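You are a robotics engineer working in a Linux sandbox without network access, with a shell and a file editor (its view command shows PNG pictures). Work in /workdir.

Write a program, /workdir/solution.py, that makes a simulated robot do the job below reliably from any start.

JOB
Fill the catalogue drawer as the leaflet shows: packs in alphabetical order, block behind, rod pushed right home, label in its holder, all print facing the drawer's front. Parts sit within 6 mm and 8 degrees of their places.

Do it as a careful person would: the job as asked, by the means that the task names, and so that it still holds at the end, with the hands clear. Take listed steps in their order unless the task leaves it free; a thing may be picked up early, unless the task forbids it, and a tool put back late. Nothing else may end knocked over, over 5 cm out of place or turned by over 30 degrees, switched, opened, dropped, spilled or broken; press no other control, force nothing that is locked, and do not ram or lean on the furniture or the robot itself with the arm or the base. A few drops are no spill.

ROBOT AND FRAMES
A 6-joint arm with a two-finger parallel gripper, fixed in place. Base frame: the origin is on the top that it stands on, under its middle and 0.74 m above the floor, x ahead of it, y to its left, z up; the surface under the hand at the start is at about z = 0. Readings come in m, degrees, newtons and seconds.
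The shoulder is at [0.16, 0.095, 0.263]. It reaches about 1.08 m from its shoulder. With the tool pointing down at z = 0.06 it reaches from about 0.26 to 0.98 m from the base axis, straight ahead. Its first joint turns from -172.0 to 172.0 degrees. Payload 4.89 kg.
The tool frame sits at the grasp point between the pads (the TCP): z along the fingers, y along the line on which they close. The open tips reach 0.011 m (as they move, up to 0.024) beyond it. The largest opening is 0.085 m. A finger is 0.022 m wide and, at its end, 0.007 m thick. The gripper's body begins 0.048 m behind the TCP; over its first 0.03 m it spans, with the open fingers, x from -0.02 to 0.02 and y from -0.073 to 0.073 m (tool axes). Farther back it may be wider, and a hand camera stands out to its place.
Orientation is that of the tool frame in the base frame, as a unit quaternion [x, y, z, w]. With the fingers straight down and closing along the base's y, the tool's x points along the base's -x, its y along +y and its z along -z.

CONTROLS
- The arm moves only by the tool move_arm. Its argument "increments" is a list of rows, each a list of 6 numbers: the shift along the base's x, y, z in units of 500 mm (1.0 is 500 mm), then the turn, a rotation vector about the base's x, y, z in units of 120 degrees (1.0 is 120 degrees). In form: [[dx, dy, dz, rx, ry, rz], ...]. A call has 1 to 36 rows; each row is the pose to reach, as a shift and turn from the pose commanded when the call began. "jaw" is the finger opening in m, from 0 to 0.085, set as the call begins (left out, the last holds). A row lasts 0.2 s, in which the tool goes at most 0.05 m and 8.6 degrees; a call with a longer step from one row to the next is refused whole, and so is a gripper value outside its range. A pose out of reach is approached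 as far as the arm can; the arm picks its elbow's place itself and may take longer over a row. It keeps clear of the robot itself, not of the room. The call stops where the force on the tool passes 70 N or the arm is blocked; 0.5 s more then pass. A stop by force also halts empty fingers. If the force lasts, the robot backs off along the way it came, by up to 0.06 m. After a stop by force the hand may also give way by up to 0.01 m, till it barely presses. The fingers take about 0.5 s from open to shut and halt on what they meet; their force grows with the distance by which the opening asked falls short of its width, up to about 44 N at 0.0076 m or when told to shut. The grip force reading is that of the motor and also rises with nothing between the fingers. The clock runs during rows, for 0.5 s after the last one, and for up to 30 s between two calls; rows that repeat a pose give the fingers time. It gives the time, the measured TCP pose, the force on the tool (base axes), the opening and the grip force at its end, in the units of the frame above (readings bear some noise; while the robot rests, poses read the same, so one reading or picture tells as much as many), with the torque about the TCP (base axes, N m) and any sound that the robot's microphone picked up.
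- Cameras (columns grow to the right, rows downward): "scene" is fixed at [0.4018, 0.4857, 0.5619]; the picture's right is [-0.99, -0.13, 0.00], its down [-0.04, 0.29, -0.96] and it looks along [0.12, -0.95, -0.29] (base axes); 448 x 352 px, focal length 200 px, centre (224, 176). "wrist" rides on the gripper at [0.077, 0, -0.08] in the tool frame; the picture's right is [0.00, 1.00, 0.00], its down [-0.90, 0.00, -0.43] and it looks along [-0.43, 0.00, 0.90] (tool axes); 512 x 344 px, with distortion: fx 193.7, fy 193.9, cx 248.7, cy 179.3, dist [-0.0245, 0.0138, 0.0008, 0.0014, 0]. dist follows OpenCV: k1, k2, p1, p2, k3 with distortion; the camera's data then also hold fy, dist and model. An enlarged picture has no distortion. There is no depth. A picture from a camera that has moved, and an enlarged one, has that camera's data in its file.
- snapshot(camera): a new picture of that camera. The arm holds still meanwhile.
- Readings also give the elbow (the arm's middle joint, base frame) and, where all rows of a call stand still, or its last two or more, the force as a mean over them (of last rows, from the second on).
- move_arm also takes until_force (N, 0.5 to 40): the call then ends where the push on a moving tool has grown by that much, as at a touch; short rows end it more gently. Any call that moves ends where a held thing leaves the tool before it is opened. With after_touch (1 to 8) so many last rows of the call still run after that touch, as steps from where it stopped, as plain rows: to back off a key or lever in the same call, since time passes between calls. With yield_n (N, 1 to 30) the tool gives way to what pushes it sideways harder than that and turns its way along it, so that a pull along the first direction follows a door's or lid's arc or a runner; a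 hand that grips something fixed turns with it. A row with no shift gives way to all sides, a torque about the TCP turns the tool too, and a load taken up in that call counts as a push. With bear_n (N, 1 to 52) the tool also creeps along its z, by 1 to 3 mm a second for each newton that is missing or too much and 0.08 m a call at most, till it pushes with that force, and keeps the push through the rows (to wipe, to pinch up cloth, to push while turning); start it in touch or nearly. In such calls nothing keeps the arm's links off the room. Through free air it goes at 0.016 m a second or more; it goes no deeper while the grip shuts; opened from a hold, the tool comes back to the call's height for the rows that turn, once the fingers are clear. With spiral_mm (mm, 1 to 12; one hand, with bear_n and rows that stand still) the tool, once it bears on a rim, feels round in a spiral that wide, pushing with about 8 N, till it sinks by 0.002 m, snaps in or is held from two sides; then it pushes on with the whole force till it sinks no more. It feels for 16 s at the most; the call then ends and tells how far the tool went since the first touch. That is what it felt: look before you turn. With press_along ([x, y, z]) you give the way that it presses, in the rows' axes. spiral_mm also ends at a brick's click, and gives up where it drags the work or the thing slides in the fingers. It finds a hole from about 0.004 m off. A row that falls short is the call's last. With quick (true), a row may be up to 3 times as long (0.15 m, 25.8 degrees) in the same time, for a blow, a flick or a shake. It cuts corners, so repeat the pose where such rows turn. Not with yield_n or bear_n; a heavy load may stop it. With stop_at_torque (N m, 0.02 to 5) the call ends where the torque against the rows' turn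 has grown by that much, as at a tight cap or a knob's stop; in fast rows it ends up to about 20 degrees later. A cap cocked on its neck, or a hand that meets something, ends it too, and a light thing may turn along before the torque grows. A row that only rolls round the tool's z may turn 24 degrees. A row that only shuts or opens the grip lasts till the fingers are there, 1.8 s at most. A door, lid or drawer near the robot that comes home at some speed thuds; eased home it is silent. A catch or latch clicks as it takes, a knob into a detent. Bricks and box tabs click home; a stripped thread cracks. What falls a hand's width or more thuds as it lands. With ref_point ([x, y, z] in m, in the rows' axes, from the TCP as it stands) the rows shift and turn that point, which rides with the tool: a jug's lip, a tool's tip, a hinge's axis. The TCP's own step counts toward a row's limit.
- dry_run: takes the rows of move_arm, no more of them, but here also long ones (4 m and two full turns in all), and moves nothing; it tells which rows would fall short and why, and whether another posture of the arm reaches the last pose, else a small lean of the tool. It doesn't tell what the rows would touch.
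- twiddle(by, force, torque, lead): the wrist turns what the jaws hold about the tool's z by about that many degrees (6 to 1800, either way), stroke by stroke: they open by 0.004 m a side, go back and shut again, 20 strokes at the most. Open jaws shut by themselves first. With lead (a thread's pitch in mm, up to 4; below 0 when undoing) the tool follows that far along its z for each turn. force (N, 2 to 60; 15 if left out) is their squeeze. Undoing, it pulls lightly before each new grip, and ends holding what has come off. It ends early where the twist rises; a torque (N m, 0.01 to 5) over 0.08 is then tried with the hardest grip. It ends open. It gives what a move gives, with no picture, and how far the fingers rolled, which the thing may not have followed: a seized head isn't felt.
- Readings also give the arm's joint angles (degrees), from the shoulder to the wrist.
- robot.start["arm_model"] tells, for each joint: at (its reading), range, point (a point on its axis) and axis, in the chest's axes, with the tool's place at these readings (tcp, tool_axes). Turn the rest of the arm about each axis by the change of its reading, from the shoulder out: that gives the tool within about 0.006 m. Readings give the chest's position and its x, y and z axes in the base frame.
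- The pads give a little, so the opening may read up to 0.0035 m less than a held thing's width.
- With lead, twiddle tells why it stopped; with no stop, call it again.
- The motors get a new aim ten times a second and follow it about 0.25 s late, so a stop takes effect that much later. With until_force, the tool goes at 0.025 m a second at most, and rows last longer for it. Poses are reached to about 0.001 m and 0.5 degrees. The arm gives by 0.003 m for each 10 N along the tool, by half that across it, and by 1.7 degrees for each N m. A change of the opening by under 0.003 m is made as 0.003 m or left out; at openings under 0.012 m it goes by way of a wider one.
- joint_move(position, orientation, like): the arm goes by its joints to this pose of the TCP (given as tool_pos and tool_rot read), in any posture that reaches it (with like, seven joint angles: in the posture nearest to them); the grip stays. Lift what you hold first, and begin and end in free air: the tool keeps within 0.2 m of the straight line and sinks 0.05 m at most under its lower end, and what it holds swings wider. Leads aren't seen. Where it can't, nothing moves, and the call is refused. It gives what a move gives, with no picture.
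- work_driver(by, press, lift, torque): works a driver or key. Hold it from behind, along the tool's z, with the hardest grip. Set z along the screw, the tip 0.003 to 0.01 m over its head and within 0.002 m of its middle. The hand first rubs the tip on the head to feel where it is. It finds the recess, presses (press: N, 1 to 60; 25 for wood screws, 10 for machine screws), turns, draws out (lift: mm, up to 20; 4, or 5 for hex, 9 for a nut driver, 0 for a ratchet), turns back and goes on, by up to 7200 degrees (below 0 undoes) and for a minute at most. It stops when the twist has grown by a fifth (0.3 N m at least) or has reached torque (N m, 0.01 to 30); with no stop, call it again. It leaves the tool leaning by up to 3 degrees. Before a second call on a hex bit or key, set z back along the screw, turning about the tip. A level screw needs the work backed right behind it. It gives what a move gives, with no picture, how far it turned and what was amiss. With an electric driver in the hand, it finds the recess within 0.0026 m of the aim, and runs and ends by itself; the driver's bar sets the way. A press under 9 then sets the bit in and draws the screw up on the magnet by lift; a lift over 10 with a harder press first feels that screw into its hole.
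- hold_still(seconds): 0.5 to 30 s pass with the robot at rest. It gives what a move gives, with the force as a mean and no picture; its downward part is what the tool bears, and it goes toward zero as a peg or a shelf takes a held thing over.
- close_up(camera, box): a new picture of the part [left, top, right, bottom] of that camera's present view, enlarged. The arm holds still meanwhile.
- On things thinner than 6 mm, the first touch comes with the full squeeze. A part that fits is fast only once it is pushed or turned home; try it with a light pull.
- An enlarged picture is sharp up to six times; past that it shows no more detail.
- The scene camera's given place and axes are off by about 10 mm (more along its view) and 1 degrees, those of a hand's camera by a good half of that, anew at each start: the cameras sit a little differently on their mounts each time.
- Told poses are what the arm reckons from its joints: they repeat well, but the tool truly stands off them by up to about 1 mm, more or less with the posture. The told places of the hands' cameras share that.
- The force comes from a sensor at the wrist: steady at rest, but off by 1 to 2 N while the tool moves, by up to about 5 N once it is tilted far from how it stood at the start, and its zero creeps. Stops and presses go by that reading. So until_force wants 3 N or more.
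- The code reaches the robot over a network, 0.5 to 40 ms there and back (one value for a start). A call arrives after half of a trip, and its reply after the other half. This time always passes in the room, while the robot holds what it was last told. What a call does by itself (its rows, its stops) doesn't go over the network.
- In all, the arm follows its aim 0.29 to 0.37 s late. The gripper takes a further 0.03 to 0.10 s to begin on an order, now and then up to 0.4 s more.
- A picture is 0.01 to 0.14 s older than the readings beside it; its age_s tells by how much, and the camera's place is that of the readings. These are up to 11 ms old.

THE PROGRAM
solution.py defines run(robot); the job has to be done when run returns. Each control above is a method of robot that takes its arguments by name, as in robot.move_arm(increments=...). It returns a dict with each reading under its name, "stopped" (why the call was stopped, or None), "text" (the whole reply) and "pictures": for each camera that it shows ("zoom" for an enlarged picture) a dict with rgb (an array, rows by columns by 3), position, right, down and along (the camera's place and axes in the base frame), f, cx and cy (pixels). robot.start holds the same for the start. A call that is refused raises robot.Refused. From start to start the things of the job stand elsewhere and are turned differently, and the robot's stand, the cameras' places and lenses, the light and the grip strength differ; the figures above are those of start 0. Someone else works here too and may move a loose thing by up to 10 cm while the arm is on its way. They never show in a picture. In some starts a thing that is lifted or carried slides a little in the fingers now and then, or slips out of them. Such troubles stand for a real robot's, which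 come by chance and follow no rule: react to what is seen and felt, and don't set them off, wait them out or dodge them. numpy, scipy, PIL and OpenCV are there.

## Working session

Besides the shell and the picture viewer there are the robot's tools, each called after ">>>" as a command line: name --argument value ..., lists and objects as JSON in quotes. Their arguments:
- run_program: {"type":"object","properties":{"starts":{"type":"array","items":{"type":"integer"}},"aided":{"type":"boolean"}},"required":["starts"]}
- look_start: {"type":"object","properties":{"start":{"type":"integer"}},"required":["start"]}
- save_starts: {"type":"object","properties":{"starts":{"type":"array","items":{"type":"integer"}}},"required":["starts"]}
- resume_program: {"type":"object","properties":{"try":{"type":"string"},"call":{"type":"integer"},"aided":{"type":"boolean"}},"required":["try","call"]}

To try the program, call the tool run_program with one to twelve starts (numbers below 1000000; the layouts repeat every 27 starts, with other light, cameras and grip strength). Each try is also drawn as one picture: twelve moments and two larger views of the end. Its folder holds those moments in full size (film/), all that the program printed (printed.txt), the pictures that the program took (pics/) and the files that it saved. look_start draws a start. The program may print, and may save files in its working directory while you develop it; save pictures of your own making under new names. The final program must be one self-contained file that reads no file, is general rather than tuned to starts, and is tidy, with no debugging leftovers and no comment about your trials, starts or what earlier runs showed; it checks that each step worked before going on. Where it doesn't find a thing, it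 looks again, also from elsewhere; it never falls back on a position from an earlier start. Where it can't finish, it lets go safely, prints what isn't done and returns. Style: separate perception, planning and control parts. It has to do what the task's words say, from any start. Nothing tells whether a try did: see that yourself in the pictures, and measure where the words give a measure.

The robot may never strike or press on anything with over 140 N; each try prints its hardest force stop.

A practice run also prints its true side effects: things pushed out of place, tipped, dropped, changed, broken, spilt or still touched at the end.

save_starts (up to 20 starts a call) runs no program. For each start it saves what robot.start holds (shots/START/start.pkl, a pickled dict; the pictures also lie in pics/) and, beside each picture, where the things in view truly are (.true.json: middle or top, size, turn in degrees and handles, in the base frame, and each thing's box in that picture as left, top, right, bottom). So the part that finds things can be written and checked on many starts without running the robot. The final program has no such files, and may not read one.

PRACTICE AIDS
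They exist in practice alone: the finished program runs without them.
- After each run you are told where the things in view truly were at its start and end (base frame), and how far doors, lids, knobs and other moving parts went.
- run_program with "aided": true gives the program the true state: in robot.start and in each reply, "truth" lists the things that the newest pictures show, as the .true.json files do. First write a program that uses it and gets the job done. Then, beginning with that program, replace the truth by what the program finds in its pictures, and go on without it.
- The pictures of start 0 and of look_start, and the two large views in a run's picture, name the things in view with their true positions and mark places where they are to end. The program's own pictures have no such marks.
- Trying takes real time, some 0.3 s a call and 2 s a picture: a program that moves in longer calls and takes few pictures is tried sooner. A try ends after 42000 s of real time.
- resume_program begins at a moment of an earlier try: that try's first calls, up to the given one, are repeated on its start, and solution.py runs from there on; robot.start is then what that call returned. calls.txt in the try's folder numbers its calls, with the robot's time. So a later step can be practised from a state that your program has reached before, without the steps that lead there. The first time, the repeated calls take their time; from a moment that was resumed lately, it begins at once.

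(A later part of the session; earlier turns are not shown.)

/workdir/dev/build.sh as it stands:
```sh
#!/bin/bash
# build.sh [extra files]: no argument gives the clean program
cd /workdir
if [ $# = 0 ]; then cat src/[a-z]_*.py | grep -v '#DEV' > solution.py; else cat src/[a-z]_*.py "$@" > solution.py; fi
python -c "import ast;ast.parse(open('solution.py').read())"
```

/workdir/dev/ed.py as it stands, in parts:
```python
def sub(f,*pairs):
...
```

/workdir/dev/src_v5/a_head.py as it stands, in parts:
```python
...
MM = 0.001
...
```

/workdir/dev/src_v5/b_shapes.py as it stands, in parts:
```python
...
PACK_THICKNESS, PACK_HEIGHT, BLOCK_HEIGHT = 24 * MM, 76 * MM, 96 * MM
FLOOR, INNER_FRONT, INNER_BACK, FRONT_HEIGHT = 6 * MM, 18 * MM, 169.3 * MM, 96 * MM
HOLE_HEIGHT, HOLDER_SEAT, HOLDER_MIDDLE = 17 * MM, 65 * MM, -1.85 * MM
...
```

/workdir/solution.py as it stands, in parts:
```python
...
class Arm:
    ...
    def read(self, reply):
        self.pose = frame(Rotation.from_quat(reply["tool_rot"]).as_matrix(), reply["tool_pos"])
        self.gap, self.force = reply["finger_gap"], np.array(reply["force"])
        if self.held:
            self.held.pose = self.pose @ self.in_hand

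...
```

```bash
cd /workdir && head -c 29000 src/d_plan.py
```

```text
# ============================================================================
# Planning
# ============================================================================

CRUISE = 0.115  # height at which the hand and its load pass over everything loose
OPEN = 0.085


class Kinematics:
    """Closed-form kinematics of the arm, elbow up; sizes are taken from its model."""

    def __init__(self, start):
        model = start["arm_model"]
        point = np.array(model["point"]) + start["chest position"]
        tcp = np.array(model["tcp"]) + start["chest position"]
        side = np.array(model["axis"][1])
        in_plane = np.eye(3) - np.outer(side, side)
        self.shoulder = point[0]
        self.upper = np.linalg.norm(in_plane @ (point[3] - point[1]))
        self.fore = np.linalg.norm(in_plane @ (point[4] - point[3]))
        self.offset = side @ (point[5] - point[0])
        self.wrist = abs((tcp - point[5]) @ model["axis"][5])
        self.hand = abs((tcp - point[5]) @ model["axis"][6])
        limits = np.delete(np.array(model["range"]), 2, axis=0)
        self.low = np.maximum(limits[:, 0] + 2.0, [-180, -180, 14, -180, 20, -180])
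        self.high = np.minimum(limits[:, 1] - 2.0, [120, 180, 180, 280, 160, 180])

    def joints(self, pose, strict=True):
        """Joint angles that give this tool pose; if there are none, None (strict) or the nearest."""
        centre = pose[:3, 3] - self.hand * pose[:3, 2] - self.shoulder
        radius = max(np.hypot(centre[0], centre[1]), self.offset)
        swing = bearing(centre) - np.degrees(np.arcsin(self.offset / radius))
        m = (turn("z", -swing) @ pose @ DOWN)[:3, :3]
        pitch = np.arctan2(m[0, 2], m[2, 2])
        out = np.sqrt(radius ** 2 - self.offset ** 2) - self.wrist * np.cos(pitch)
        high = centre[2] + self.wrist * np.sin(pitch)
        cosine = (out ** 2 + high ** 2 - self.upper ** 2 - self.fore ** 2) / (2 * self.upper * self.fore)
        if strict and (cosine >= 1 or radius < self.offset + 0.04):
            return None
        cosine = np.clip(cosine, -1, 1)
        elbow = np.arccos(cosine)
        lift = np.arctan2(out, high) - np.arctan2(self.fore * np.sin(elbow), self.upper + self.fore * cosine)
        angles = np.degrees([0, lift, elbow, lift + elbow - pitch, np.pi / 2 + np.arcsin(np.clip(m[1, 2], -1, 1)),
                             -np.arctan2(m[1, 0], m[1, 1])])
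        angles[0] = swing
        return angles if not strict or np.all((angles >= self.low) & (angles <= self.high)) else None

    def chain(self, angles):
        """The tool pose, and the places of the elbow and the three wrist joints."""
        swing, lift, elbow, bend, tilt, roll = angles
        at_elbow = frame(position=self.shoulder) @ turn("z", swing) @ turn("y", lift) @ shift(z=self.upper)
        first = at_elbow @ turn("y", elbow) @ shift(z=self.fore) @ turn("y", -bend)
        second = first @ shift(y=self.offset)
        third = second @ shift(x=self.wrist)
        tool = third @ turn("x", 90 - tilt) @ turn("z", -roll) @ DOWN @ shift(z=self.hand)
        return tool, np.array([link[:3, 3] for link in (at_elbow, first, second, third)])

    def pose(self, angles):
        return self.chain(angles)[0]


@functools.lru_cache(64)
def hand_balls(gap):
    """Balls (x, y, z, radius) in the tool frame that outline the gripper and its camera."""
    half, tip = gap / 2 / MM, tip_reach(gap) / MM
    finger = [(11, out, up) for out in (0, 7) for up in (0, 9, 18, 28)]
    finger += [(7, 14.5, up) for up in (8, 18, 30)] + [(19.5, 3, 38), (19.5, 18, 40), (19.5, 33, 48), (19.5, 10, 55)]
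    balls = [(x, side * (half + out), tip - up, 0) for wide, out, up in finger
             for x in (-wide, 0, wide) for side in (-1, 1)]
    balls += [(0, y, -68, 23) for y in (-52, -26, 0, 26, 52)] + [(0, y, -95, 25) for y in (-48, 48)]
    balls += [(-39, 0, -94, 23), (-39, 0, -122, 23), (83, 0, -93, 20), (85, 0, -110, 20), (55, 0, -118, 22)]
    return np.array(balls + [(0, 0, z, 46) for z in (-115, -150, -190)]) * MM


def lowest(pose, balls):
    return (apply(pose, balls[:, :3])[:, 2] - balls[:, 3]).min()


class Room:
    """The free space for the arm, at one finger opening and perhaps with a thing in the hand."""

    def __init__(self, world, kinematics, gap, held=None, in_hand=None, ignore=()):
        self.kinematics, self.balls = kinematics, hand_balls(gap)
        self.fingers = len(self.balls)
        if held is not None:
            load = np.c_[apply(in_hand, held.shape.points), np.abs(held.shape.radii)]
            self.balls = np.vstack([self.balls, load[::1 + len(load) // 110]])
        self.distances = Boxes(world.solids(held, *ignore) + world.bounds()).distances

    def lowest(self, pose):
        return lowest(pose, self.balls)

    def clearance(self, pose):
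        """The least gap of hand, load and arm at this tool pose; below zero if it cannot be taken."""
        angles = self.kinematics.joints(pose)
        if angles is None:
            return -1.0
        elbow, first, second, third = self.kinematics.chain(angles)[1]
        links = np.vstack([np.linspace(elbow, first, 7), second, third])
        hand, radii = apply(pose, self.balls[:, :3]), self.balls[:, 3]
        upper_arm = np.linspace(self.kinematics.shoulder, elbow, 8) + second - first
        to_self = np.linalg.norm(hand[:, None] - upper_arm, axis=2).min(1) - radii - 0.08
        return min((self.distances(hand) - radii).min(), to_self.min(),
                   self.distances(np.vstack([links, upper_arm[4:]])).min() - 0.078,
                   (hand[:, 2] - radii)[:self.fingers].min(), links[:, 2].min() - 0.09)

    def along(self, *poses):
        """The least clearance on straight lines through these poses."""
        least = min(self.clearance(pose) for pose in poses)
        for first, second in zip(poses, poses[1:]):
            for share in np.linspace(0, 1, 2 + int(apart(first, second)[0] / 0.012))[1:-1]:
                if least < 0:
                    return least
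                least = min(least, self.clearance(blend(first, second, share)))
        return least

    def way_out(self, pose, margin=MM, height=CRUISE):
        """Poses that lead from this one up to cruising height, or None."""
        if self.clearance(pose) < margin:
            return None
        rise = max(height + 0.006 - self.lowest(pose), 0.02)
        outward = unit((pose[:3, 3] - self.kinematics.shoulder) * (1, 1, 0))
        backward = -pose[:3, 2] * (1, 1, 0)
        asides = (rise * backward, 0 * outward, -0.08 * outward, 0.08 * outward)
        options = [(lead, rise * UP + aside) for lead in (0.015 * UP, -0.025 * pose[:3, 2]) for aside in asides]
        options += [(0.015 * UP, 0.025 * UP + 0.7 * aside, rise * UP + aside)
                    for aside in (0.08 * outward, 0.15 * outward, 0.15 * backward)]
        for offsets in options:
            way = [frame(position=offset) @ pose for offset in offsets]
            if self.clearance(way[-1]) > 0.008 and self.along(pose, *way) >= margin:
                return way
        return None

    def routes(self, start, goal):
        """Free ways, as lists of poses, between two poses at cruising height; the plainest first."""
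        if self.clearance(goal) < 0:
            return
        ends = [self.kinematics.joints(start, strict=False), self.kinematics.joints(goal)]
        slack = [(pose, min(self.clearance(pose), self.lowest(pose) - CRUISE + 0.02) - 3 * MM) for pose in (start, goal)]

        def free(pose):
            margin = min(0.015, *(gap + 0.1 * apart(pose, end)[0] for end, gap in slack))
            return min(self.clearance(pose), self.lowest(pose) - CRUISE + 0.02) > margin

        def leg(first, second):
            poses = [self.kinematics.pose(angles) for angles in
                     np.linspace(first, second, 3 + int(np.abs((second - first) * (1, 1, 1, 0.5, 0.5, 0.3)).max() / 1.5))]
            return poses if all(free(pose) for pose in poses[::5] + poses) else None

        def detours():
            yield []
            for height in (0.04, 0.1, 0.2):
                yield [self.kinematics.joints(shift(z=height) @ self.kinematics.pose(np.mean(ends, axis=0)))]
                yield [self.kinematics.joints(shift(z=height) @ pose) for pose in (start, goal)]
            for lift, elbow in ((5, 88), (-8, 108), (-22, 118)):
                tucked = [np.array([np.clip(end[0], -70, 90), lift, elbow, lift + elbow, 90, end[5]]) for end in ends]
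                yield tucked
            generator = np.random.default_rng(0)
            for _ in range(150):
                yield [end + (high - end) * generator.uniform(-0.2, 1.2, 6) + generator.normal(0, 6, 6)
                       for end, high in zip(ends, tucked)]

        for vias in detours():
            if all(via is not None for via in vias):
                stops = [ends[0], *vias, ends[1]]
                legs = list(itertools.takewhile(bool, map(leg, stops, stops[1:])))
                if len(legs) == len(vias) + 1:
                    yield [pose for poses in legs for pose in poses[1:]]


class Grip:
    """A way to hold a thing: the tool's pose on it, and the width between the pads.

    The fingers come down tilted about their closing line and rolled about the thing's length.
    A thing with a foot (y, z from the seat) rocks on it into line with rolled pads as they shut.
    For a thin thing, the fingertips feel their way down to what it lies on.
    """

    def __init__(self, seat, width, depth, tilt=0, roll=0, spare=0.016, cost=0.0, foot=None, thin=False):
        edge, below = foot or (0, 0)
        sway = below * np.sin(np.radians(abs(roll)))
        level = seat @ turn("y", tilt) @ DOWN @ shift(z=depth + 0.7 * sway - tip_reach(width))
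        self.approach = about(seat @ shift(0, -np.sign(roll) * edge, -below), turn("x", roll)) @ level
        self.hold = level if foot else self.approach
        self.width, self.roll, self.thin = width, roll, thin
        self.opening = min(width + spare + 2 * sway, OPEN)
        self.cost = cost + abs(tilt) / 15 + abs(roll) / (3 if foot else 15) + (spare < 0.012)

    def in_hand(self, tool, pose):
        """How a thing sits in the tool frame once the pads, shut on it at these poses, have centred it."""
        return from_twist(to_twist(inverse(tool) @ pose @ self.approach) * (1, 0, 1, 0, 1, 0)) @ inverse(self.hold)

    def suits(self, pose):
        """Whether the fingers point well down, and the hand clears the table, when the thing has this pose."""
        tool = pose @ self.approach
        return tool[2, 2] < -0.48 and lowest(tool, hand_balls(self.opening)) > MM


def sides(x, z, headings=(0, 180)):
    """Seats for a grip at a point of a thing, with the camera on either side."""
    return [shift(x, 0, z) @ turn("z", heading) for heading in headings]


def pack_grips():
    """From above; the shallow ones reach into a narrow gap."""
    return [Grip(seat, PACK_THICKNESS, (depth - abs(tilt) / 10) * MM, tilt, roll, spare, 12 - depth, (0.012, PACK_HEIGHT))
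            for seat in sides(0, PACK_HEIGHT) for tilt in (0, 10, -10, 20, -20, 30, -30)
            for roll in (0, 6, -6, 12, -12, 18, -18) for depth, spare in ((12, 0.018), (12, 0.008), (7, 0.005))]


def block_grips():
    return [Grip(seat, width, 15 * MM, tilt, roll, cost=cost, foot=(0.012, BLOCK_HEIGHT))
            for headings, width, cost, rolls in (((0, 180), 18 * MM, 0, (0, 8, -8)), ((90, 270), 32 * MM, 1, [0]))
            for seat in sides(0, BLOCK_HEIGHT, headings) for tilt in (0, 12, -12, 24, -24) for roll in rolls]


def follower_grips():
    """Deep on the block's handle, to move it along the drawer."""
    return [Grip(seat, 18 * MM, (18 - abs(tilt) / 5) * MM, tilt, spare=0.012)
            for seat in sides(0, BLOCK_HEIGHT) for tilt in (0, 12, -12, 24, -24)]


def label_grips():
    """By its faces; where the hand has no room for that, by its ends."""
    tilts = (0, 10, -10, 20, -20, 30, -30)
    return [Grip(seat, 2 * MM, (10 - abs(tilt) / 10) * MM, tilt, roll, foot=(0, LABEL_HEIGHT))
            for seat in sides(0, LABEL_HEIGHT) for tilt in tilts for roll in (0, 4, -4, 8, -8)
            ] + [Grip(seat, LABEL_WIDTH, (10 - abs(tilt) / 10) * MM, tilt, spare=0.012, cost=7)
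                 for seat in sides(0, LABEL_HEIGHT, (90, 270)) for tilt in (*tilts, 42, -42)]


def rod_grips():
    """For threading: near the middle, with the camera over the point."""
    return [Grip(*sides(x, 0, [180]), 5 * MM, 3.3 * MM + deeper - abs(tilt) * 0.2 * MM, tilt, roll, cost=-200 * deeper)
            for x, tilt in ((0, 0), (-0.008, 10)) for roll in range(-48, 49, 12) for deeper in (0, 4 * MM)]


def knob_grips():
    """As far past the knob's axis as the table allows. The hand may lean back, so that the camera clears the drawer."""
    return [Grip(*sides(-0.09, 0, [heading]), 16 * MM, depth * MM, tilt, cost=-depth / 4) for heading, tilt, depth in
            ((180, 15, 2), (180, 25, 2), (0, 0, 5), (0, 0, 2), (0, -10, 3.5), (0, -10, 2), (0, -20, 2))]


def drawer_grips():
    """On the front's top, beside the label and across from the first tab."""
    return [Grip(shift(y=INNER_FRONT / 2) @ seat, INNER_FRONT, (11 - abs(tilt) / 5) * MM, tilt, spare=0.012)
            for seat in sides(0.05, FRONT_HEIGHT) for tilt in (0, 15, -15)]


def edge_grips(width, slants):
    """For a lying label: across this width of it, with the fingers' lowest corners down on the table."""
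    return [Grip(shift(z=LABEL_HEIGHT / 2) @ turn("x", face) @ seat @ shift(x=-4 * MM * np.sign(tilt)), width,
                 (0.6 - 11 * np.sin(np.radians(abs(tilt)))) / np.cos(np.radians(tilt)) * MM, tilt, thin=True)
            for face in (90, -90) for seat in sides(0, 0, (90, 270) if width == LABEL_WIDTH else (0, 180))
            for tilt in slants]


def lying_label_grips():
    """Those at a slant from its printed side and top, which can stand it up in its holder."""
    return [grip for grip in edge_grips(LABEL_WIDTH, (35, -35, 44, -44, 52, -52)) if grip.hold[1, 2] > 0 > grip.hold[2, 2]]


def shifting_grips(world, thing):
    """Grips for carrying a thing that lies awkwardly. One at a slant can also turn it by a quarter."""
    slants = (0, 20, -20, 35, -35, 45, -45, 58, -58)
    if thing is world.label:
        return edge_grips(LABEL_WIDTH, (*slants[1:], 52, -52)) + edge_grips(LABEL_HEIGHT, slants[1:5]) + [
            Grip(half @ seat, 2 * MM, 8 * MM, tilt) for half in (np.eye(4), half_turns(LABEL_HEIGHT)[0])
            for seat in sides(0, LABEL_HEIGHT) for tilt in slants[:3]]
    if thing is world.rod:
        return [Grip(seat, 5 * MM, depth * MM - 11 * MM * np.tan(np.radians(abs(tilt))), tilt, roll, spare,
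                     cost=(20 + 2 * abs(tilt)) * abs(x + 0.03) - depth / 2)
                for x in (-0.06, -0.03, 0, 0.03) for seat in sides(x, 0) for depth in (3, 5, 7) for tilt in slants
                for rolls, spare in (((0, 24, -24, 38, -38), 0.016), ((10, -10), 0.007)) for roll in rolls
                ] + [Grip(seat, 16 * MM, 4 * MM, tilt) for seat in sides(-0.088, 0) for tilt in slants[:3]]
    (_, (half, _, height)), tab = thing.shape.solids[:2]
    grips, middle = [], shift(z=height / 2)
    for angle, aside, seat in itertools.product(range(0, 360, 15), (0, -0.03, 0.03), sides(0, 0)):
        ray = turn("y", angle) @ shift(x=aside)
        inside = (np.abs(apply(ray, np.outer(np.arange(75) * MM, UP))) < (half, 1, height / 2)).all(1)
        if inside.sum() > 20:
            reach = np.flatnonzero(inside)[-1] * MM
            grips += [Grip(middle @ ray @ shift(z=reach) @ seat, PACK_THICKNESS, depth, 0, roll, spare, 20 * abs(aside))
                      for depth, spare, roll in ((0.02, 0.016, 0), (0.01, 0.006, 0), (0.009, 0.016, 18), (0.009, 0.016, -18))]
    for x, face, seat, tilt in itertools.product((0, -0.02, 0.02, -0.04, 0.04), (90, -90), sides(0, 0), slants):
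        grip = Grip(shift(x) @ middle @ turn("x", face) @ seat, height, MM, tilt, cost=20 * abs(x))
        hangs_down = apply(inverse(grip.hold), thing.shape.corners)[:, 2].min() > -0.04
        if hangs_down and abs(grip.hold[0, 3] - tab[:, 0].mean()) > 0.031:
            grips.append(grip)
    if thing is world.block:
        grips += [Grip(seat, width, MM, tilt, cost=-abs(tilt) / 15 + abs(abs(tilt) - 45) / 30)
                  for headings, width in (((0, 180), 18 * MM), ((90, 270), 32 * MM))
                  for seat in sides(0, 0.08, headings) for tilt in (*slants, 75, -75, 90, -90, 110, -110)]
    return grips


def stages(world, thing):
    """Ways to set a thing down, the handiest first. The label is turned face up by letting it topple."""
    if thing is world.label:
        toppling = shift(z=2 * MM) @ turn("x", -14)
        return (FACE_UP,), (toppling, toppling @ half_turns(LABEL_HEIGHT)[1]), (FACE_DOWN,)
    if thing is world.rod:
        return (tuple(shift(z=drop * MM) @ thing.stances[-1] for drop in (0, 3, 6)),)
    return thing.stances, ON_END, FLAT


def slot(rank):
    """Where the pack of this rank, or after them the block, stands in the drawer."""
    return shift(0, INNER_FRONT + (12.8 + 24.8 * rank) * MM, FLOOR)


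def rod_at(inserted, droop=0):
    """The rod in the drawer's frame, with this length of it past the front's face; its knob may hang down."""
    hole = shift(0, INNER_FRONT / 2, HOLE_HEIGHT) @ turn("x", droop)
    return hole @ shift(y=inserted - ROD_HALF - INNER_FRONT / 2) @ turn("z", 90)


ROD_STARTED, ROD_THREADED, ROD_HOME = 47 * MM, 152 * MM, 2 * ROD_HALF - KNOB_LENGTH
DROOP = 3.5  # of a rod that is only started in its hole
LABEL_PLACE = shift(0, HOLDER_MIDDLE, HOLDER_SEAT)
LABEL_OVERRUN = 7 * MM  # how far past its place the label may go in feeling for the holder's side


def pack_course(rank):
    """A pack goes in leaning back on its heel, which leaves room for the finger before it."""
    leaning, room = slot(rank) @ about(shift(y=PACK_THICKNESS / 2), turn("x", -12)), (24 if rank < 4 else 13) * MM
    return [shift(0, back, up) @ leaning for back, up in ((room + 0.003, CRUISE), (room, 0.003), (0, 0.003), (0, 0.001))]


def block_course():
    """The block comes down over the back wall, which is lower than the packs, and then moves up to them."""
    return [shift(0, back, up) @ slot(5) for back, up in
            ((0.014, CRUISE), (0.014, 0.06), (0.0008, 0.057), (0.0008, 0.003), (0, 0.003), (0, 0.001))]


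def rod_course():
    """The rod is first held over the drawer, from where the camera sees both."""
    return [shift(z=up) @ rod_at(inserted) for inserted, up in
            ((0.1, CRUISE + 0.02), (-0.035, CRUISE), (-0.035, 0), (-0.005, 0), (ROD_STARTED, 0))]


def knob_course():
    return [rod_at(ROD_STARTED - 8 * MM, DROOP), rod_at(ROD_STARTED), rod_at(ROD_THREADED)]


def label_course():
    """The label is first stood on the front's top, which shows where its lower edge is. Then it dips one
    corner into the holder, runs along to the holder's side, turns level about that corner and goes down."""
    dipped = LABEL_PLACE @ about(shift(x=LABEL_WIDTH / 2), turn("y", 11))
    return [*(shift(0, INNER_FRONT / 2, FRONT_HEIGHT + up) for up in (0.028, -0.005)),
            *(shift(x * MM, y * MM, up * MM) @ dipped for x, y, up in
              ((-9, -2.5, 42), (-9, -2.5, 25.5), (-9, 1.3, 25.5), (LABEL_OVERRUN / MM, 1.3, 25.5))),
            *(shift(0, -0.4 * MM, up * MM) @ LABEL_PLACE for up in (25.5, 12.5))]


def press_courses():
    """Tool poses that press the label down with the shut fingertips."""
    return [[shift(0, -0.006, HOLDER_SEAT + LABEL_HEIGHT + up) @ turn("z", heading) @ DOWN @ shift(z=-tip_reach(0))
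             for up in (0.035, 0.0005)] for heading in (0, 180, 90, 270)]


def push_courses():
    """Tool poses that push the knob with the shut fingertips' edge; the hand leans back to pass under the pull."""
    edges = [turn("x", 25) @ shift(y=-11 * MM) @ turn("z", heading) @ DOWN @ shift(z=-tip_reach(0)) for heading in (-90, 90)]
    return [[shift(0, inserted - 2 * ROD_HALF, HOLE_HEIGHT - 0.5 * MM) @ edge
             for inserted in (ROD_THREADED - 0.012, ROD_HOME + 4 * MM)] for edge in edges]


def trials(across, other, weight):
    """Pairs of offsets (given in mm) at which to feel for an opening, the likeliest first."""
    return np.array(sorted(itertools.product(across, other), key=lambda pair: np.hypot(weight * pair[0], pair[1]))) * MM


class Planner:
    """Chooses views, grips and places that the arm can take."""

    def __init__(self, world, kinematics):
        self.world, self.kinematics = world, kinematics
        self.failed_grasps = []

    def room(self, gap, held=None, in_hand=None, ignore=()):
        return Room(self.world, self.kinematics, gap, held, in_hand, ignore)

    def travel(self, start, goal):
        """A measure of how far the joints turn."""
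        first, second = self.kinematics.joints(start, strict=False), self.kinematics.joints(goal)
        return np.inf if second is None else np.abs(second - first) @ (1, 1, 1, 1, 1, 0.5) / 200

    def lookouts(self, heading):
        """High poses from which the camera overlooks the table in this direction."""
        return [shift(*self.kinematics.shoulder[:2]) @ turn("z", heading) @ shift(out, 0, 0.46)
                @ turn("y", -9) @ turn("z", -90) @ DOWN @ turn("y", 8) for out in (0.46, 0.4, 0.34)]

    def views(self, room, start, mount, target, screens, wanted=UP, distance=0.27, heading=None):
        """Tool poses from which the camera sees the target, those nearest to the wanted side first."""
        options = []
        ways = [unit(wanted), UP] + [(turn("z", round_) @ turn("y", lean))[:3, 2]
                                     for lean in (15, 30, 45) for round_ in range(0, 360, 30)]
        for way, extra in itertools.product(ways, (0, 0.06, 0.14)):
            eye = target + way * (distance + extra)
            screened = hidden(target[None], eye, screens)[0]
            tipped = from_twist(np.r_[eye, unit(np.cross(UP, way)) * np.arccos(min(way[2], 1))])
            for spin in range(0, 360, 30):
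                pose = tipped @ turn("z", spin) @ DOWN @ turn("y", 8) @ frame(position=-mount[:3, 3])
                cost = 6 * np.linalg.norm(way - ways[0]) + 10 * extra + 20 * screened
                cost += self.travel(start, pose) + (0 if heading is None else abs(wrap(spin - heading)) / 30)
                options.append((cost, pose))
        return (pose for _, pose in sorted(options, key=lambda option: option[0])
                if room.lowest(pose) > CRUISE and room.clearance(pose) > 0.02)

    def pick(self, thing, pose, grip):
        """The ways (empty, loaded) out from this grip on the thing at this pose, or None."""
        tool = pose @ grip.approach
        failures = sum(np.all(np.less(apart(tool, failed), (0.015, 20))) for failed in self.failed_grasps)
        if self.kinematics.joints(tool) is None or failures > 1:
            return None
        now, thing.pose = thing.pose, pose
        room, thing.pose = self.room(grip.opening), now
        empty = room.way_out(tool, height=max(CRUISE, apply(pose, thing.shape.corners)[:, 2].max() + 0.02))
        if empty is None:
            return None
        raised = shift(z=0.012) @ tool
        loaded = self.room(grip.width, thing, inverse(grip.hold)).way_out(raised, -2 * MM)
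        return loaded and (empty, [raised, *loaded])

    def can_skim(self, room, start, goal):
        """Whether the hand can go straight from one low pose to the other without tipping its load."""
        level = np.abs(start[2, :3] - goal[2, :3]).max() < 0.05
        return level and self.travel(start, goal) < 0.8 and room.along(start, goal) > 2 * MM

    def delivers(self, thing, grip, course):
        """Whether the thing, held so, can follow its course in the drawer's frame."""
        world = self.world
        poses = [world.drawer.pose @ step @ grip.hold for step in course]
        room = self.room(grip.width, thing, inverse(grip.hold), world.with_(world.drawer))
        return (room.along(*poses) > 0.004 and
                self.room(grip.width, ignore=[thing]).clearance(poses[-1]) > -2 * MM)

    def choose_grip(self, start, thing, pose, grips, serves):
        """The handiest grip that can be taken at this pose and that serves the purpose, or None."""
        for grip in sorted(grips, key=lambda grip: grip.cost + self.travel(start, pose @ grip.approach)):
            if self.pick(thing, pose, grip) and serves(grip):
                return grip
        return None

    def push(self, thing, courses):
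        """Tool poses for the first of these courses that the shut fingers can take, from cruising height on, or None."""
        room = self.room(0, ignore=[thing])
        for course in courses:
            poses = [self.world.drawer.pose @ step for step in course]
            way = room.along(*poses) > -2 * MM and room.way_out(poses[0])
            if way:
                return way[::-1] + poses
        return None

    def can_deliver(self, thing, grips, course):
        return any(self.delivers(thing, grip, course) for grip in plainest(grips, 12) if not grip.roll)

    def detour(self, thing, serving):
        """Grips and a spot that bring the thing a step nearer to being taken with a serving grip, or None."""
        grips, onward = shifting_grips(self.world, thing), serving
        takeable = functools.cache(lambda grip: self.pick(thing, thing.pose, grip))

        def steepest(choice, *poses):
            steep = [grip for grip in choice if all(grip.suits(pose) for pose in poses)]
            return sorted(steep, key=lambda grip: grip.cost + 8 * max((pose @ grip.hold)[2, 2] for pose in poses))

        for stances in stages(self.world, thing):
            for stance in stances:
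                usable = list(itertools.islice(filter(takeable, steepest(grips, thing.pose, stance)), 6))
                next_grips = steepest(onward, stance)[:6]
                for spot in itertools.islice(self.spots(thing, [stance], 0.035), 2500 if usable else 0):
                    fitting = [grip for grip in usable if self.pick(thing, spot, grip)]
                    if fitting and any(self.pick(thing, spot, grip) for grip in next_grips):
                        return fitting, spot
            onward = [grip for grip in grips if any((pose @ grip.hold)[2, 2] < -0.7 for pose in thing.stances + stances)]
        return None

    def drag(self, thing):
        """The shut fingers' way down onto a thing that is hemmed in or far off, and the shift that helps; or None."""
        room, outline = self.room(0, ignore=[thing]), apply(shift(z=4 * MM) @ thing.pose, thing.shape.points[::3])

        def awkwardness(offset):
            gaps = np.array([room.distances(outline + offset * share) for share in np.linspace(0.1, 1, 10)])
            remoteness = max(np.linalg.norm(thing.middle + offset - self.world.drawer.middle), 0.25)
            return np.exp(-gaps[-1] / 0.02).mean() + 100 * np.mean(gaps < -MM) + remoteness

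        offset = min((turn("z", heading)[:3, 0] * length
                      for heading in range(0, 360, 5) for length in (0.012, 0.024, 0.04, 0.06)), key=awkwardness)
        spots = apply(thing.pose, thing.shape.spots)
        spots = sorted(spots, key=lambda spot: 0.2 * np.linalg.norm(spot - thing.middle) - spot[2])[:12]
        for lean, spot in itertools.product((0, 15, 30, 45), spots):
            for side, heading in itertools.product(range(0, 360, 30 if lean else 360), range(0, 360, 45)):
                tool = turn("z", side) @ turn("y", lean) @ turn("z", heading) @ DOWN @ shift(z=-tip_reach(0))
                tool = shift(*spot - lowest(tool, hand_balls(0)) * UP) @ tool
                way = room.along(tool, frame(position=offset) @ tool) > 0 and room.way_out(tool, 0)
                if way:
                    return [*way[::-1], shift(z=-5 * MM) @ tool], offset
        return None

    def can_thread(self):
        rod = self.world.rod
        return (self.can_deliver(rod, knob_grips(), knob_course()) and
                self.can_deliver(rod, rod_grips(), rod_course()) and bool(self.push(rod, push_courses())))

    def slide(self, spot):
        """A grip and the drawer's poses for sliding it over the table to this spot, or None."""
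        drawer, group = self.world.drawer, self.world.with_(self.world.drawer)
        middle = frame(position=drawer.shape.middle)
        poses = [blend(drawer.pose @ middle, spot @ middle, share) @ inverse(middle) for share in np.linspace(0, 1, 16)]
        for grip in sorted(drawer_grips(), key=lambda grip: grip.cost):
            tools = [pose @ grip.hold for pose in poses]
            if self.room(grip.width, drawer, inverse(grip.hold), group).along(*tools) > 4 * MM:
                rolls = [self.kinematics.joints(tool)[5] for tool in tools]
                if np.abs(np.diff(rolls)).max() < 90:
                    return grip, poses
        return None

    def handy_spot(self, is_handy):
        """The
```

```bash
cd /workdir && tail -c +29001 src/d_plan.py
```

```text
 nearest spot to which the drawer can be slid and where this test holds."""
        drawer, now = self.world.drawer, self.world.drawer.pose
        for spot in self.spots(drawer, drawer.stances, 0.05):
            self.world.put(drawer, spot)
            handy = is_handy()
            self.world.put(drawer, now)
            if handy and self.slide(spot):
                return spot
        raise Setback("there is no room to work at the drawer", drawer)

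    def spots(self, thing, stances, margin):
        """Free poses on the table for the thing, the least move first; all lie where things have been seen."""
        others = self.room(0, ignore=self.world.with_(thing) if thing is self.world.drawer else [thing])
        centred = [shift(*-apply(stance, thing.shape.middle)[:2]) @ stance for stance in stances]
        outline = thing.shape.points[::1 + len(thing.shape.points) // 120]
        middle, facing = thing.middle[:2], bearing(thing.pose[:3, 0])
        steps = itertools.product(np.arange(-12, 13) * 0.03, np.arange(-12, 13) * 0.03, range(-180, 180, 15))
        for x, y, angle in sorted(steps, key=lambda step: np.hypot(*step[:2]) + abs(step[2]) / 1000):
            place = middle + (x, y)
            for stance in centred if self.world.in_work_area(np.r_[place, 0], 0.02) else ():
                spot = shift(*place) @ turn("z", facing + angle) @ stance
                if others.distances(apply(spot, outline)).min() > margin:
                    yield spot


def plainest(grips, count=4):
    return sorted(grips, key=lambda grip: grip.cost)[:count]
```

```bash
cd /workdir && dev/build.sh && grep -nE '\blog\(|draw\(|DEV|truth|\btw\(|open\(' solution.py; wc solution.py; python -m pyflakes solution.py 2>&1 | head; python - <<'E'
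import ast,re,builtins
src=open('/workdir/solution.py').read()
t=ast.parse(src)
defs=set()
for n in ast.walk(t):
    if isinstance(n,(ast.FunctionDef,ast.ClassDef)): defs.add(n.name)
for n in t.body:
    if isinstance(n,ast.Assign):
        for x in ast.walk(n.targets[0]):
            if isinstance(x,ast.Name): defs.add(x.id)
print('used once:',[d for d in defs if len(re.findall(r'\b'+d+r'\b',src))<2])
# undefined globals
import symtable
top=symtable.symtable(src,'s','exec'); g={s.get_name() for s in top.get_symbols() if s.is_assigned() or s.is_imported() or s.is_namespace()}
def walk(s):
    for x in s.get_symbols():
        if x.is_global() and x.get_name() not in g and not hasattr(builtins,x.get_name()): print('undefined',x.get_name(),s.get_name())
        if s.get_type()=='function' and x.is_local() and x.is_assigned() and not x.is_referenced() and x.get_name()!='_' and not any(x.get_name() in c.get_identifiers() for c in s.get_children()): print('unused',x.get_name(),s.get_name())
    for c in s.get_children(): walk(c)
walk(top)
print(max(map(len,src.splitlines())))
E
```

```text
587:        red, green, blue = np.moveaxis(np.log(rgb + 8), -1, 0)
2337:    def withdraw(self):
  2394  14596 122083 solution.py
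python3.13: No module named pyflakes
used once: ['INNER_BACK']
unused x rod_shape
unused radius rod_shape
unused edges distances
unused tone beliefs
unused grid search
unused reach refine
unused near best_shots
unused centred search_round
unused z stripe_shows
unused half hand_balls
unused tip hand_balls
unused asides way_out
unused lift detours
unused elbow detours
unused generator detours
unused tilts label_grips
unused reach shifting_grips
unused leaning pack_course
unused heading press_courses
unused edge push_courses
unused middle slide
unused heading calibrate
unused shape adopt
unused turns adopt
unused shape accept
unused solids accept
unused short set_down
unused landed lower
unused back insert_label
128
```

```bash
cd /workdir && python - <<'E'
exec(open('/workdir/dev/ed.py').read())
sub('src/b_shapes.py',("FLOOR, INNER_FRONT, INNER_BACK, FRONT_HEIGHT = 6 * MM, 18 * MM, 169.3 * MM, 96 * MM","FLOOR, INNER_FRONT, FRONT_HEIGHT = 6 * MM, 18 * MM, 96 * MM"))
E
grep -rn INNER_BACK src dev/*.py | head; dev/build.sh && python -c "import solution" && echo ok
```

```text
ok
```

>>> run_program --starts '[300,301,302,303,304,305,306,307]'

```text
start 300: the program ran to its end; ended at 994 s after 555 calls; force stops 0; side effects: none; picture: runs/080_start300/film.png
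truly, at the start (base frame, m): oak catalogue drawer middle [0.552, -0.314, 0.048], turned 23.0 degrees; red card pack middle [0.322, -0.293, 0.046], turned -135.0 degrees; yellow card pack middle [0.893, -0.103, 0.046], turned -149.0 degrees; green card pack middle [0.748, -0.428, 0.046], turned 21.0 degrees; blue card pack middle [0.669, -0.117, 0.046], turned 122.0 degrees; purple card pack middle [0.924, -0.442, 0.046], turned 76.0 degrees; follower block middle [0.794, -0.241, 0.048], turned 179.0 degrees; brass card rod middle [0.37, -0.124, 0.02], turned -99.0 degrees; drawer label middle [0.218, -0.274, 0.022], turned -173.0 degrees; rod rest middle [0.37, -0.124, 0.012], turned 171.0 degrees
truly, at the end (base frame, m): oak catalogue drawer middle [0.551, -0.317, 0.048], turned 24.0 degrees; red card pack middle [0.57, -0.358, 0.052], turned 24.0 degrees; yellow card pack middle [0.56, -0.336, 0.052], turned 24.0 degrees; green card pack middle [0.55, -0.313, 0.052], turned 24.0 degrees; blue card pack middle [0.54, -0.291, 0.052], turned 25.0 degrees; purple card pack middle [0.53, -0.27, 0.052], turned 25.0 degrees; follower block middle [0.519, -0.248, 0.054], turned 25.0 degrees; brass card rod middle [0.55, -0.316, 0.017], turned 24.0 degrees; drawer label middle [0.583, -0.39, 0.081], turned 24.0 degrees; catalogue leaflet middle [0.475, -0.606, 0.133], turned 179.0 degrees
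The drawer is filled.

start 301: the program ran to its end; ended at 699 s after 586 calls; force stops 0; side effects: none; picture: runs/080_start301/film.png
truly, at the start (base frame, m): oak catalogue drawer middle [0.178, 0.38, 0.048], turned 82.0 degrees; red card pack middle [0.35, 0.226, 0.046], turned -60.0 degrees; yellow card pack middle [0.156, 0.778, 0.046], turned 119.0 degrees; green card pack middle [0.327, 0.681, 0.046], turned -89.0 degrees; blue card pack middle [0.048, 0.563, 0.046], turned -139.0 degrees; purple card pack middle [0.376, 0.702, 0.046], turned -95.0 degrees; follower block middle [0.254, 0.609, 0.048], turned -65.0 degrees; brass card rod middle [0.217, 0.135, 0.02], turned -12.0 degrees; drawer label middle [0.328, 0.104, 0.022], turned -87.0 degrees
truly, at the end (base frame, m): oak catalogue drawer middle [0.178, 0.38, 0.048], turned 82.0 degrees; red card pack middle [0.225, 0.374, 0.052], turned 82.0 degrees; yellow card pack middle [0.2, 0.378, 0.052], turned 83.0 degrees; green card pack middle [0.176, 0.379, 0.052], turned 83.0 degrees; blue card pack middle [0.153, 0.384, 0.052], turned 83.0 degrees; purple card pack middle [0.112, 0.385, 0.076], turned 82.0 degrees; follower block middle [0.254, 0.609, 0.048], turned -65.0 degrees; brass card rod middle [0.217, 0.135, 0.02], turned -12.0 degrees; drawer label middle [0.328, 0.104, 0.022], turned -87.0 degrees; rod rest middle [0.216, 0.135, 0.012], turned -102.0 degrees; slotted label stand middle [0.328, 0.104, 0.007], turned -87.0 degrees; catalogue leaflet middle [0.551, 0.428, 0.133], turned -82.0 degrees
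Gave up because the arm fell short. Not done: filing the purple pack, filing the block, starting the rod, threading the rod, pushing the rod home, closing up the packs, fitting the label, putting the drawer back, the last check.

start 302: the program ran to its end; ended at 758 s after 418 calls; force stops 0; side effects: none; picture: runs/080_start302/film.png
truly, at the start (base frame, m): oak catalogue drawer middle [0.33, 0.431, 0.048], turned 92.0 degrees; red card pack middle [0.268, 0.101, 0.046], turned -82.0 degrees; yellow card pack middle [0.23, 0.744, 0.046], turned 92.0 degrees; green card pack middle [0.4, 0.654, 0.046], turned -101.0 degrees; blue card pack middle [0.22, 0.558, 0.046], turned 165.0 degrees; purple card pack middle [0.281, 0.826, 0.046], turned 90.0 degrees; follower block middle [0.323, 0.611, 0.048], turned -83.0 degrees; brass card rod middle [0.154, 0.182, 0.02], turned -38.0 degrees; drawer label middle [0.476, 0.1, 0.022], turned -72.0 degrees; slotted label stand middle [0.476, 0.1, 0.007], turned -72.0 degrees; catalogue leaflet middle [0.59, 0.491, 0.133], turned -103.0 degrees
truly, at the end (base frame, m): oak catalogue drawer middle [0.332, 0.431, 0.048], turned 93.0 degrees; red card pack middle [0.377, 0.432, 0.052], turned 93.0 degrees; yellow card pack middle [0.353, 0.431, 0.052], turned 93.0 degrees; green card pack middle [0.329, 0.429, 0.052], turned 93.0 degrees; blue card pack middle [0.304, 0.429, 0.052], turned 93.0 degrees; purple card pack middle [0.278, 0.427, 0.052], turned 93.0 degrees; follower block middle [0.253, 0.427, 0.054], turned -86.0 degrees; brass card rod middle [0.331, 0.43, 0.017], turned 93.0 degrees; drawer label middle [0.411, 0.435, 0.081], turned 93.0 degrees; catalogue leaflet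 middle [0.59, 0.491, 0.133], turned -103.0 degrees; slotted label stand middle [0.477, 0.1, 0.007], turned -72.0 degrees
The drawer is filled.

start 303: the program ran to its end; ended at 649 s after 360 calls; force stops 0; side effects: none; picture: runs/080_start303/film.png
truly, at the start (base frame, m): oak catalogue drawer middle [0.51, -0.313, 0.048], turned -146.0 degrees; red card pack middle [0.283, -0.324, 0.046], turned -162.0 degrees; yellow card pack middle [0.86, -0.16, 0.046], turned 155.0 degrees; green card pack middle [0.737, -0.392, 0.046], turned -157.0 degrees; blue card pack middle [0.648, -0.09, 0.046], turned 3.0 degrees; purple card pack middle [0.923, -0.285, 0.046], turned -165.0 degrees; follower block middle [0.724, -0.306, 0.048], turned 166.0 degrees; brass card rod middle [0.215, -0.225, 0.02], turned -74.0 degrees; drawer label middle [0.176, -0.326, 0.022], turned 173.0 degrees; catalogue leaflet middle [0.507, -0.584, 0.133], turned -175.0 degrees; slotted label stand middle [0.176, -0.326, 0.007], turned 173.0 degrees; rod rest middle [0.215, -0.226, 0.012], turned -164.0 degrees
truly, at the end (base frame, m): oak catalogue drawer middle [0.519, -0.325, 0.048], turned -145.0 degrees; red card pack middle [0.492, -0.288, 0.052], turned -145.0 degrees; yellow card pack middle [0.505, -0.308, 0.052], turned -145.0 degrees; green card pack middle [0.519, -0.327, 0.052], turned -145.0 degrees; blue card pack middle [0.534, -0.346, 0.052], turned -145.0 degrees; purple card pack middle [0.548, -0.369, 0.052], turned -145.0 degrees; follower block middle [0.562, -0.388, 0.054], turned -145.0 degrees; brass card rod middle [0.519, -0.325, 0.017], turned -145.0 degrees; drawer label middle [0.472, -0.26, 0.081], turned -144.0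 degrees; rod rest middle [0.215, -0.226, 0.012], turned -164.0 degrees; slotted label stand middle [0.176, -0.326, 0.007], turned 173.0 degrees; catalogue leaflet middle [0.507, -0.584, 0.133], turned -175.0 degrees
The drawer is filled.

start 304: the program ran to its end; ended at 724 s after 408 calls; force stops 0; side effects: none; picture: runs/080_start304/film.png
truly, at the start (base frame, m): oak catalogue drawer middle [0.349, 0.441, 0.048], turned 69.0 degrees; red card pack middle [0.366, 0.258, 0.046], turned -158.0 degrees; yellow card pack middle [0.176, 0.914, 0.046], turned 127.0 degrees; green card pack middle [0.409, 0.701, 0.046], turned -55.0 degrees; blue card pack middle [0.163, 0.617, 0.046], turned 92.0 degrees; purple card pack middle [0.317, 0.876, 0.046], turned -118.0 degrees; follower block middle [0.23, 0.698, 0.048], turned 81.0 degrees; brass card rod middle [0.239, 0.171, 0.02], turned -9.0 degrees; drawer label middle [0.463, 0.189, 0.022], turned -82.0 degrees; rod rest middle [0.239, 0.171, 0.012], turned -99.0 degrees
truly, at the end (base frame, m): oak catalogue drawer middle [0.349, 0.442, 0.048], turned 67.0 degrees; red card pack middle [0.393, 0.425, 0.052], turned 67.0 degrees; yellow card pack middle [0.37, 0.434, 0.052], turned 67.0 degrees; green card pack middle [0.348, 0.442, 0.052], turned 67.0 degrees; blue card pack middle [0.324, 0.452, 0.052], turned 67.0 degrees; purple card pack middle [0.301, 0.463, 0.052], turned 67.0 degrees; follower block middle [0.278, 0.471, 0.054], turned -113.0 degrees; brass card rod middle [0.349, 0.442, 0.017], turned 67.0 degrees; drawer label middle [0.423, 0.411, 0.081], turned 68.0 degrees; catalogue leaflet middle [0.61, 0.467, 0.133], turned -90.0 degrees; slotted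 label stand middle [0.463, 0.189, 0.007], turned -82.0 degrees; rod rest middle [0.239, 0.171, 0.012], turned -99.0 degrees
The drawer is filled.

start 305: the program ran to its end; ended at 826 s after 470 calls; force stops 0; side effects: none; picture: runs/080_start305/film.png
truly, at the start (base frame, m): oak catalogue drawer middle [0.57, -0.305, 0.048], turned -153.0 degrees; red card pack middle [0.261, -0.335, 0.046], turned -85.0 degrees; yellow card pack middle [0.801, -0.155, 0.046], turned 170.0 degrees; green card pack middle [0.776, -0.409, 0.046], turned -5.0 degrees; blue card pack middle [0.727, -0.097, 0.046], turned -177.0 degrees; purple card pack middle [0.924, -0.263, 0.046], turned 88.0 degrees; follower block middle [0.809, -0.294, 0.048], turned 145.0 degrees; brass card rod middle [0.208, -0.181, 0.02], turned -120.0 degrees; drawer label middle [0.142, -0.287, 0.022], turned 166.0 degrees; rod rest middle [0.207, -0.18, 0.012], turned 150.0 degrees; slotted label stand middle [0.142, -0.287, 0.007], turned 166.0 degrees; catalogue leaflet middle [0.541, -0.594, 0.133], turned -179.0 degrees
truly, at the end (base frame, m): oak catalogue drawer middle [0.572, -0.309, 0.048], turned -153.0 degrees; red card pack middle [0.552, -0.268, 0.052], turned -154.0 degrees; yellow card pack middle [0.563, -0.29, 0.052], turned -154.0 degrees; green card pack middle [0.574, -0.311, 0.052], turned -154.0 degrees; blue card pack middle [0.584, -0.333, 0.052], turned -154.0 degrees; purple card pack middle [0.596, -0.354, 0.052], turned -154.0 degrees; follower block middle [0.606, -0.376, 0.054], turned -154.0 degrees; brass card rod middle [0.573, -0.31, 0.017], turned -153.0 degrees; drawer label middle [0.537, -0.238, 0.081], turned -154.0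 degrees; rod rest middle [0.207, -0.18, 0.012], turned 150.0 degrees; catalogue leaflet middle [0.541, -0.594, 0.133], turned -179.0 degrees
The drawer is filled.

start 306: the program ran to its end; ended at 650 s after 364 calls; force stops 0; side effects: none; picture: runs/080_start306/film.png
truly, at the start (base frame, m): oak catalogue drawer middle [0.516, -0.233, 0.048], turned -94.0 degrees; red card pack middle [0.392, -0.372, 0.046], turned -167.0 degrees; yellow card pack middle [0.892, -0.16, 0.046], turned -167.0 degrees; green card pack middle [0.815, -0.431, 0.046], turned 157.0 degrees; blue card pack middle [0.745, -0.172, 0.046], turned 37.0 degrees; purple card pack middle [0.91, -0.27, 0.046], turned 156.0 degrees; follower block middle [0.704, -0.32, 0.048], turned 153.0 degrees; brass card rod middle [0.26, -0.29, 0.02], turned -71.0 degrees; drawer label middle [0.279, -0.455, 0.022], turned -175.0 degrees; slotted label stand middle [0.279, -0.455, 0.007], turned -175.0 degrees; rod rest middle [0.259, -0.29, 0.012], turned -161.0 degrees; catalogue leaflet middle [0.67, -0.601, 0.133], turned -175.0 degrees
truly, at the end (base frame, m): oak catalogue drawer middle [0.522, -0.234, 0.048], turned -93.0 degrees; red card pack middle [0.476, -0.231, 0.052], turned -93.0 degrees; yellow card pack middle [0.5, -0.233, 0.052], turned -93.0 degrees; green card pack middle [0.524, -0.235, 0.052], turned -93.0 degrees; blue card pack middle [0.549, -0.236, 0.052], turned -93.0 degrees; purple card pack middle [0.575, -0.238, 0.052], turned -93.0 degrees; follower block middle [0.599, -0.239, 0.054], turned 87.0 degrees; brass card rod middle [0.522, -0.234, 0.017], turned -93.0 degrees; drawer label middle [0.443, -0.229, 0.081], turned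 -94.0 degrees; rod rest middle [0.259, -0.29, 0.012], turned -161.0 degrees; slotted label stand middle [0.279, -0.455, 0.007], turned -175.0 degrees
The drawer is filled.

start 307: the program ran to its end; ended at 734 s after 403 calls; force stops 0; side effects: none; picture: runs/080_start307/film.png
truly, at the start (base frame, m): oak catalogue drawer middle [0.218, 0.546, 0.048], turned 54.0 degrees; red card pack middle [0.363, 0.322, 0.046], turned -34.0 degrees; yellow card pack middle [0.056, 0.863, 0.046], turned -71.0 degrees; green card pack middle [0.343, 0.743, 0.046], turned -57.0 degrees; blue card pack middle [0.045, 0.695, 0.046], turned -82.0 degrees; purple card pack middle [0.207, 0.952, 0.046], turned 156.0 degrees; follower block middle [0.149, 0.782, 0.048], turned -115.0 degrees; brass card rod middle [0.135, 0.22, 0.02], turned 7.0 degrees; drawer label middle [0.394, 0.226, 0.022], turned -110.0 degrees; catalogue leaflet middle [0.518, 0.605, 0.133], turned -88.0 degrees; rod rest middle [0.135, 0.22, 0.012], turned -83.0 degrees
truly, at the end (base frame, m): oak catalogue drawer middle [0.216, 0.546, 0.048], turned 41.0 degrees; red card pack middle [0.246, 0.511, 0.052], turned 41.0 degrees; yellow card pack middle [0.231, 0.529, 0.052], turned 41.0 degrees; green card pack middle [0.215, 0.547, 0.052], turned 41.0 degrees; blue card pack middle [0.2, 0.566, 0.052], turned 41.0 degrees; purple card pack middle [0.183, 0.583, 0.052], turned 41.0 degrees; follower block middle [0.167, 0.601, 0.054], turned 41.0 degrees; brass card rod middle [0.216, 0.547, 0.017], turned 41.0 degrees; drawer label middle [0.268, 0.486, 0.081], turned 41.0 degrees; catalogue leaflet middle [0.518, 0.605, 0.133], turned -88.0 degrees; slotted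 label stand middle [0.394, 0.226, 0.007], turned -110.0 degrees; rod rest middle [0.134, 0.22, 0.012], turned -83.0 degrees
The drawer is filled.
```

```bash
cd /workdir && ls runs/080_start301 && wc -l runs/080_start301/calls.txt && sed -n 130,200p runs/080_start301/calls.txt | cut -c1-220
```

```text
calls.txt
film
film.png
pics
printed.txt
solution.py
586 runs/080_start301/calls.txt
130 213.8 s move_arm
131 218.4 s move_arm
132 219.9 s move_arm
133 221.2 s move_arm
134 224.1 s move_arm
135 224.1 s dry_run
136 227.2 s move_arm
137 227.2 s close_up
138 227.5 s close_up
139 234.6 s move_arm
140 237.2 s move_arm
141 238.5 s move_arm
142 240.8 s move_arm
143 242.7 s move_arm
144 244.7 s move_arm
145 244.9 s dry_run
146 247.2 s move_arm
147 247.2 s close_up
148 247.5 s close_up
149 247.8 s dry_run
150 250.9 s move_arm
151 250.9 s close_up
152 252.9 s move_arm
153 257.6 s move_arm
154 259.0 s move_arm
155 260.3 s move_arm
156 263.2 s move_arm
157 263.2 s dry_run
158 266.7 s move_arm
159 270.2 s move_arm
160 270.2 s close_up
161 270.5 s close_up
162 277.6 s move_arm
163 280.3 s move_arm
164 281.7 s move_arm
165 284.0 s move_arm
166 285.9 s move_arm
167 287.6 s move_arm
168 287.8 s dry_run
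169 290.0 s move_arm
170 290.1 s close_up
171 290.3 s close_up
172 290.6 s dry_run
173 293.9 s move_arm
174 293.9 s close_up
175 295.7 s move_arm
176 300.4 s move_arm
177 301.9 s move_arm
178 303.1 s move_arm
179 306.0 s move_arm
180 306.1 s dry_run
181 311.0 s move_arm
182 311.0 s close_up
183 311.3 s close_up
184 318.3 s move_arm
185 321.0 s move_arm
186 322.5 s move_arm
187 324.7 s move_arm
188 326.6 s move_arm
189 328.3 s move_arm
190 328.5 s dry_run
191 331.5 s move_arm
192 331.6 s close_up
193 331.8 s close_up
194 332.2 s dry_run
195 335.2 s move_arm
196 335.3 s close_up
197 337.3 s move_arm
198 341.9 s move_arm
199 343.4 s move_arm
200 344.7 s move_arm
```

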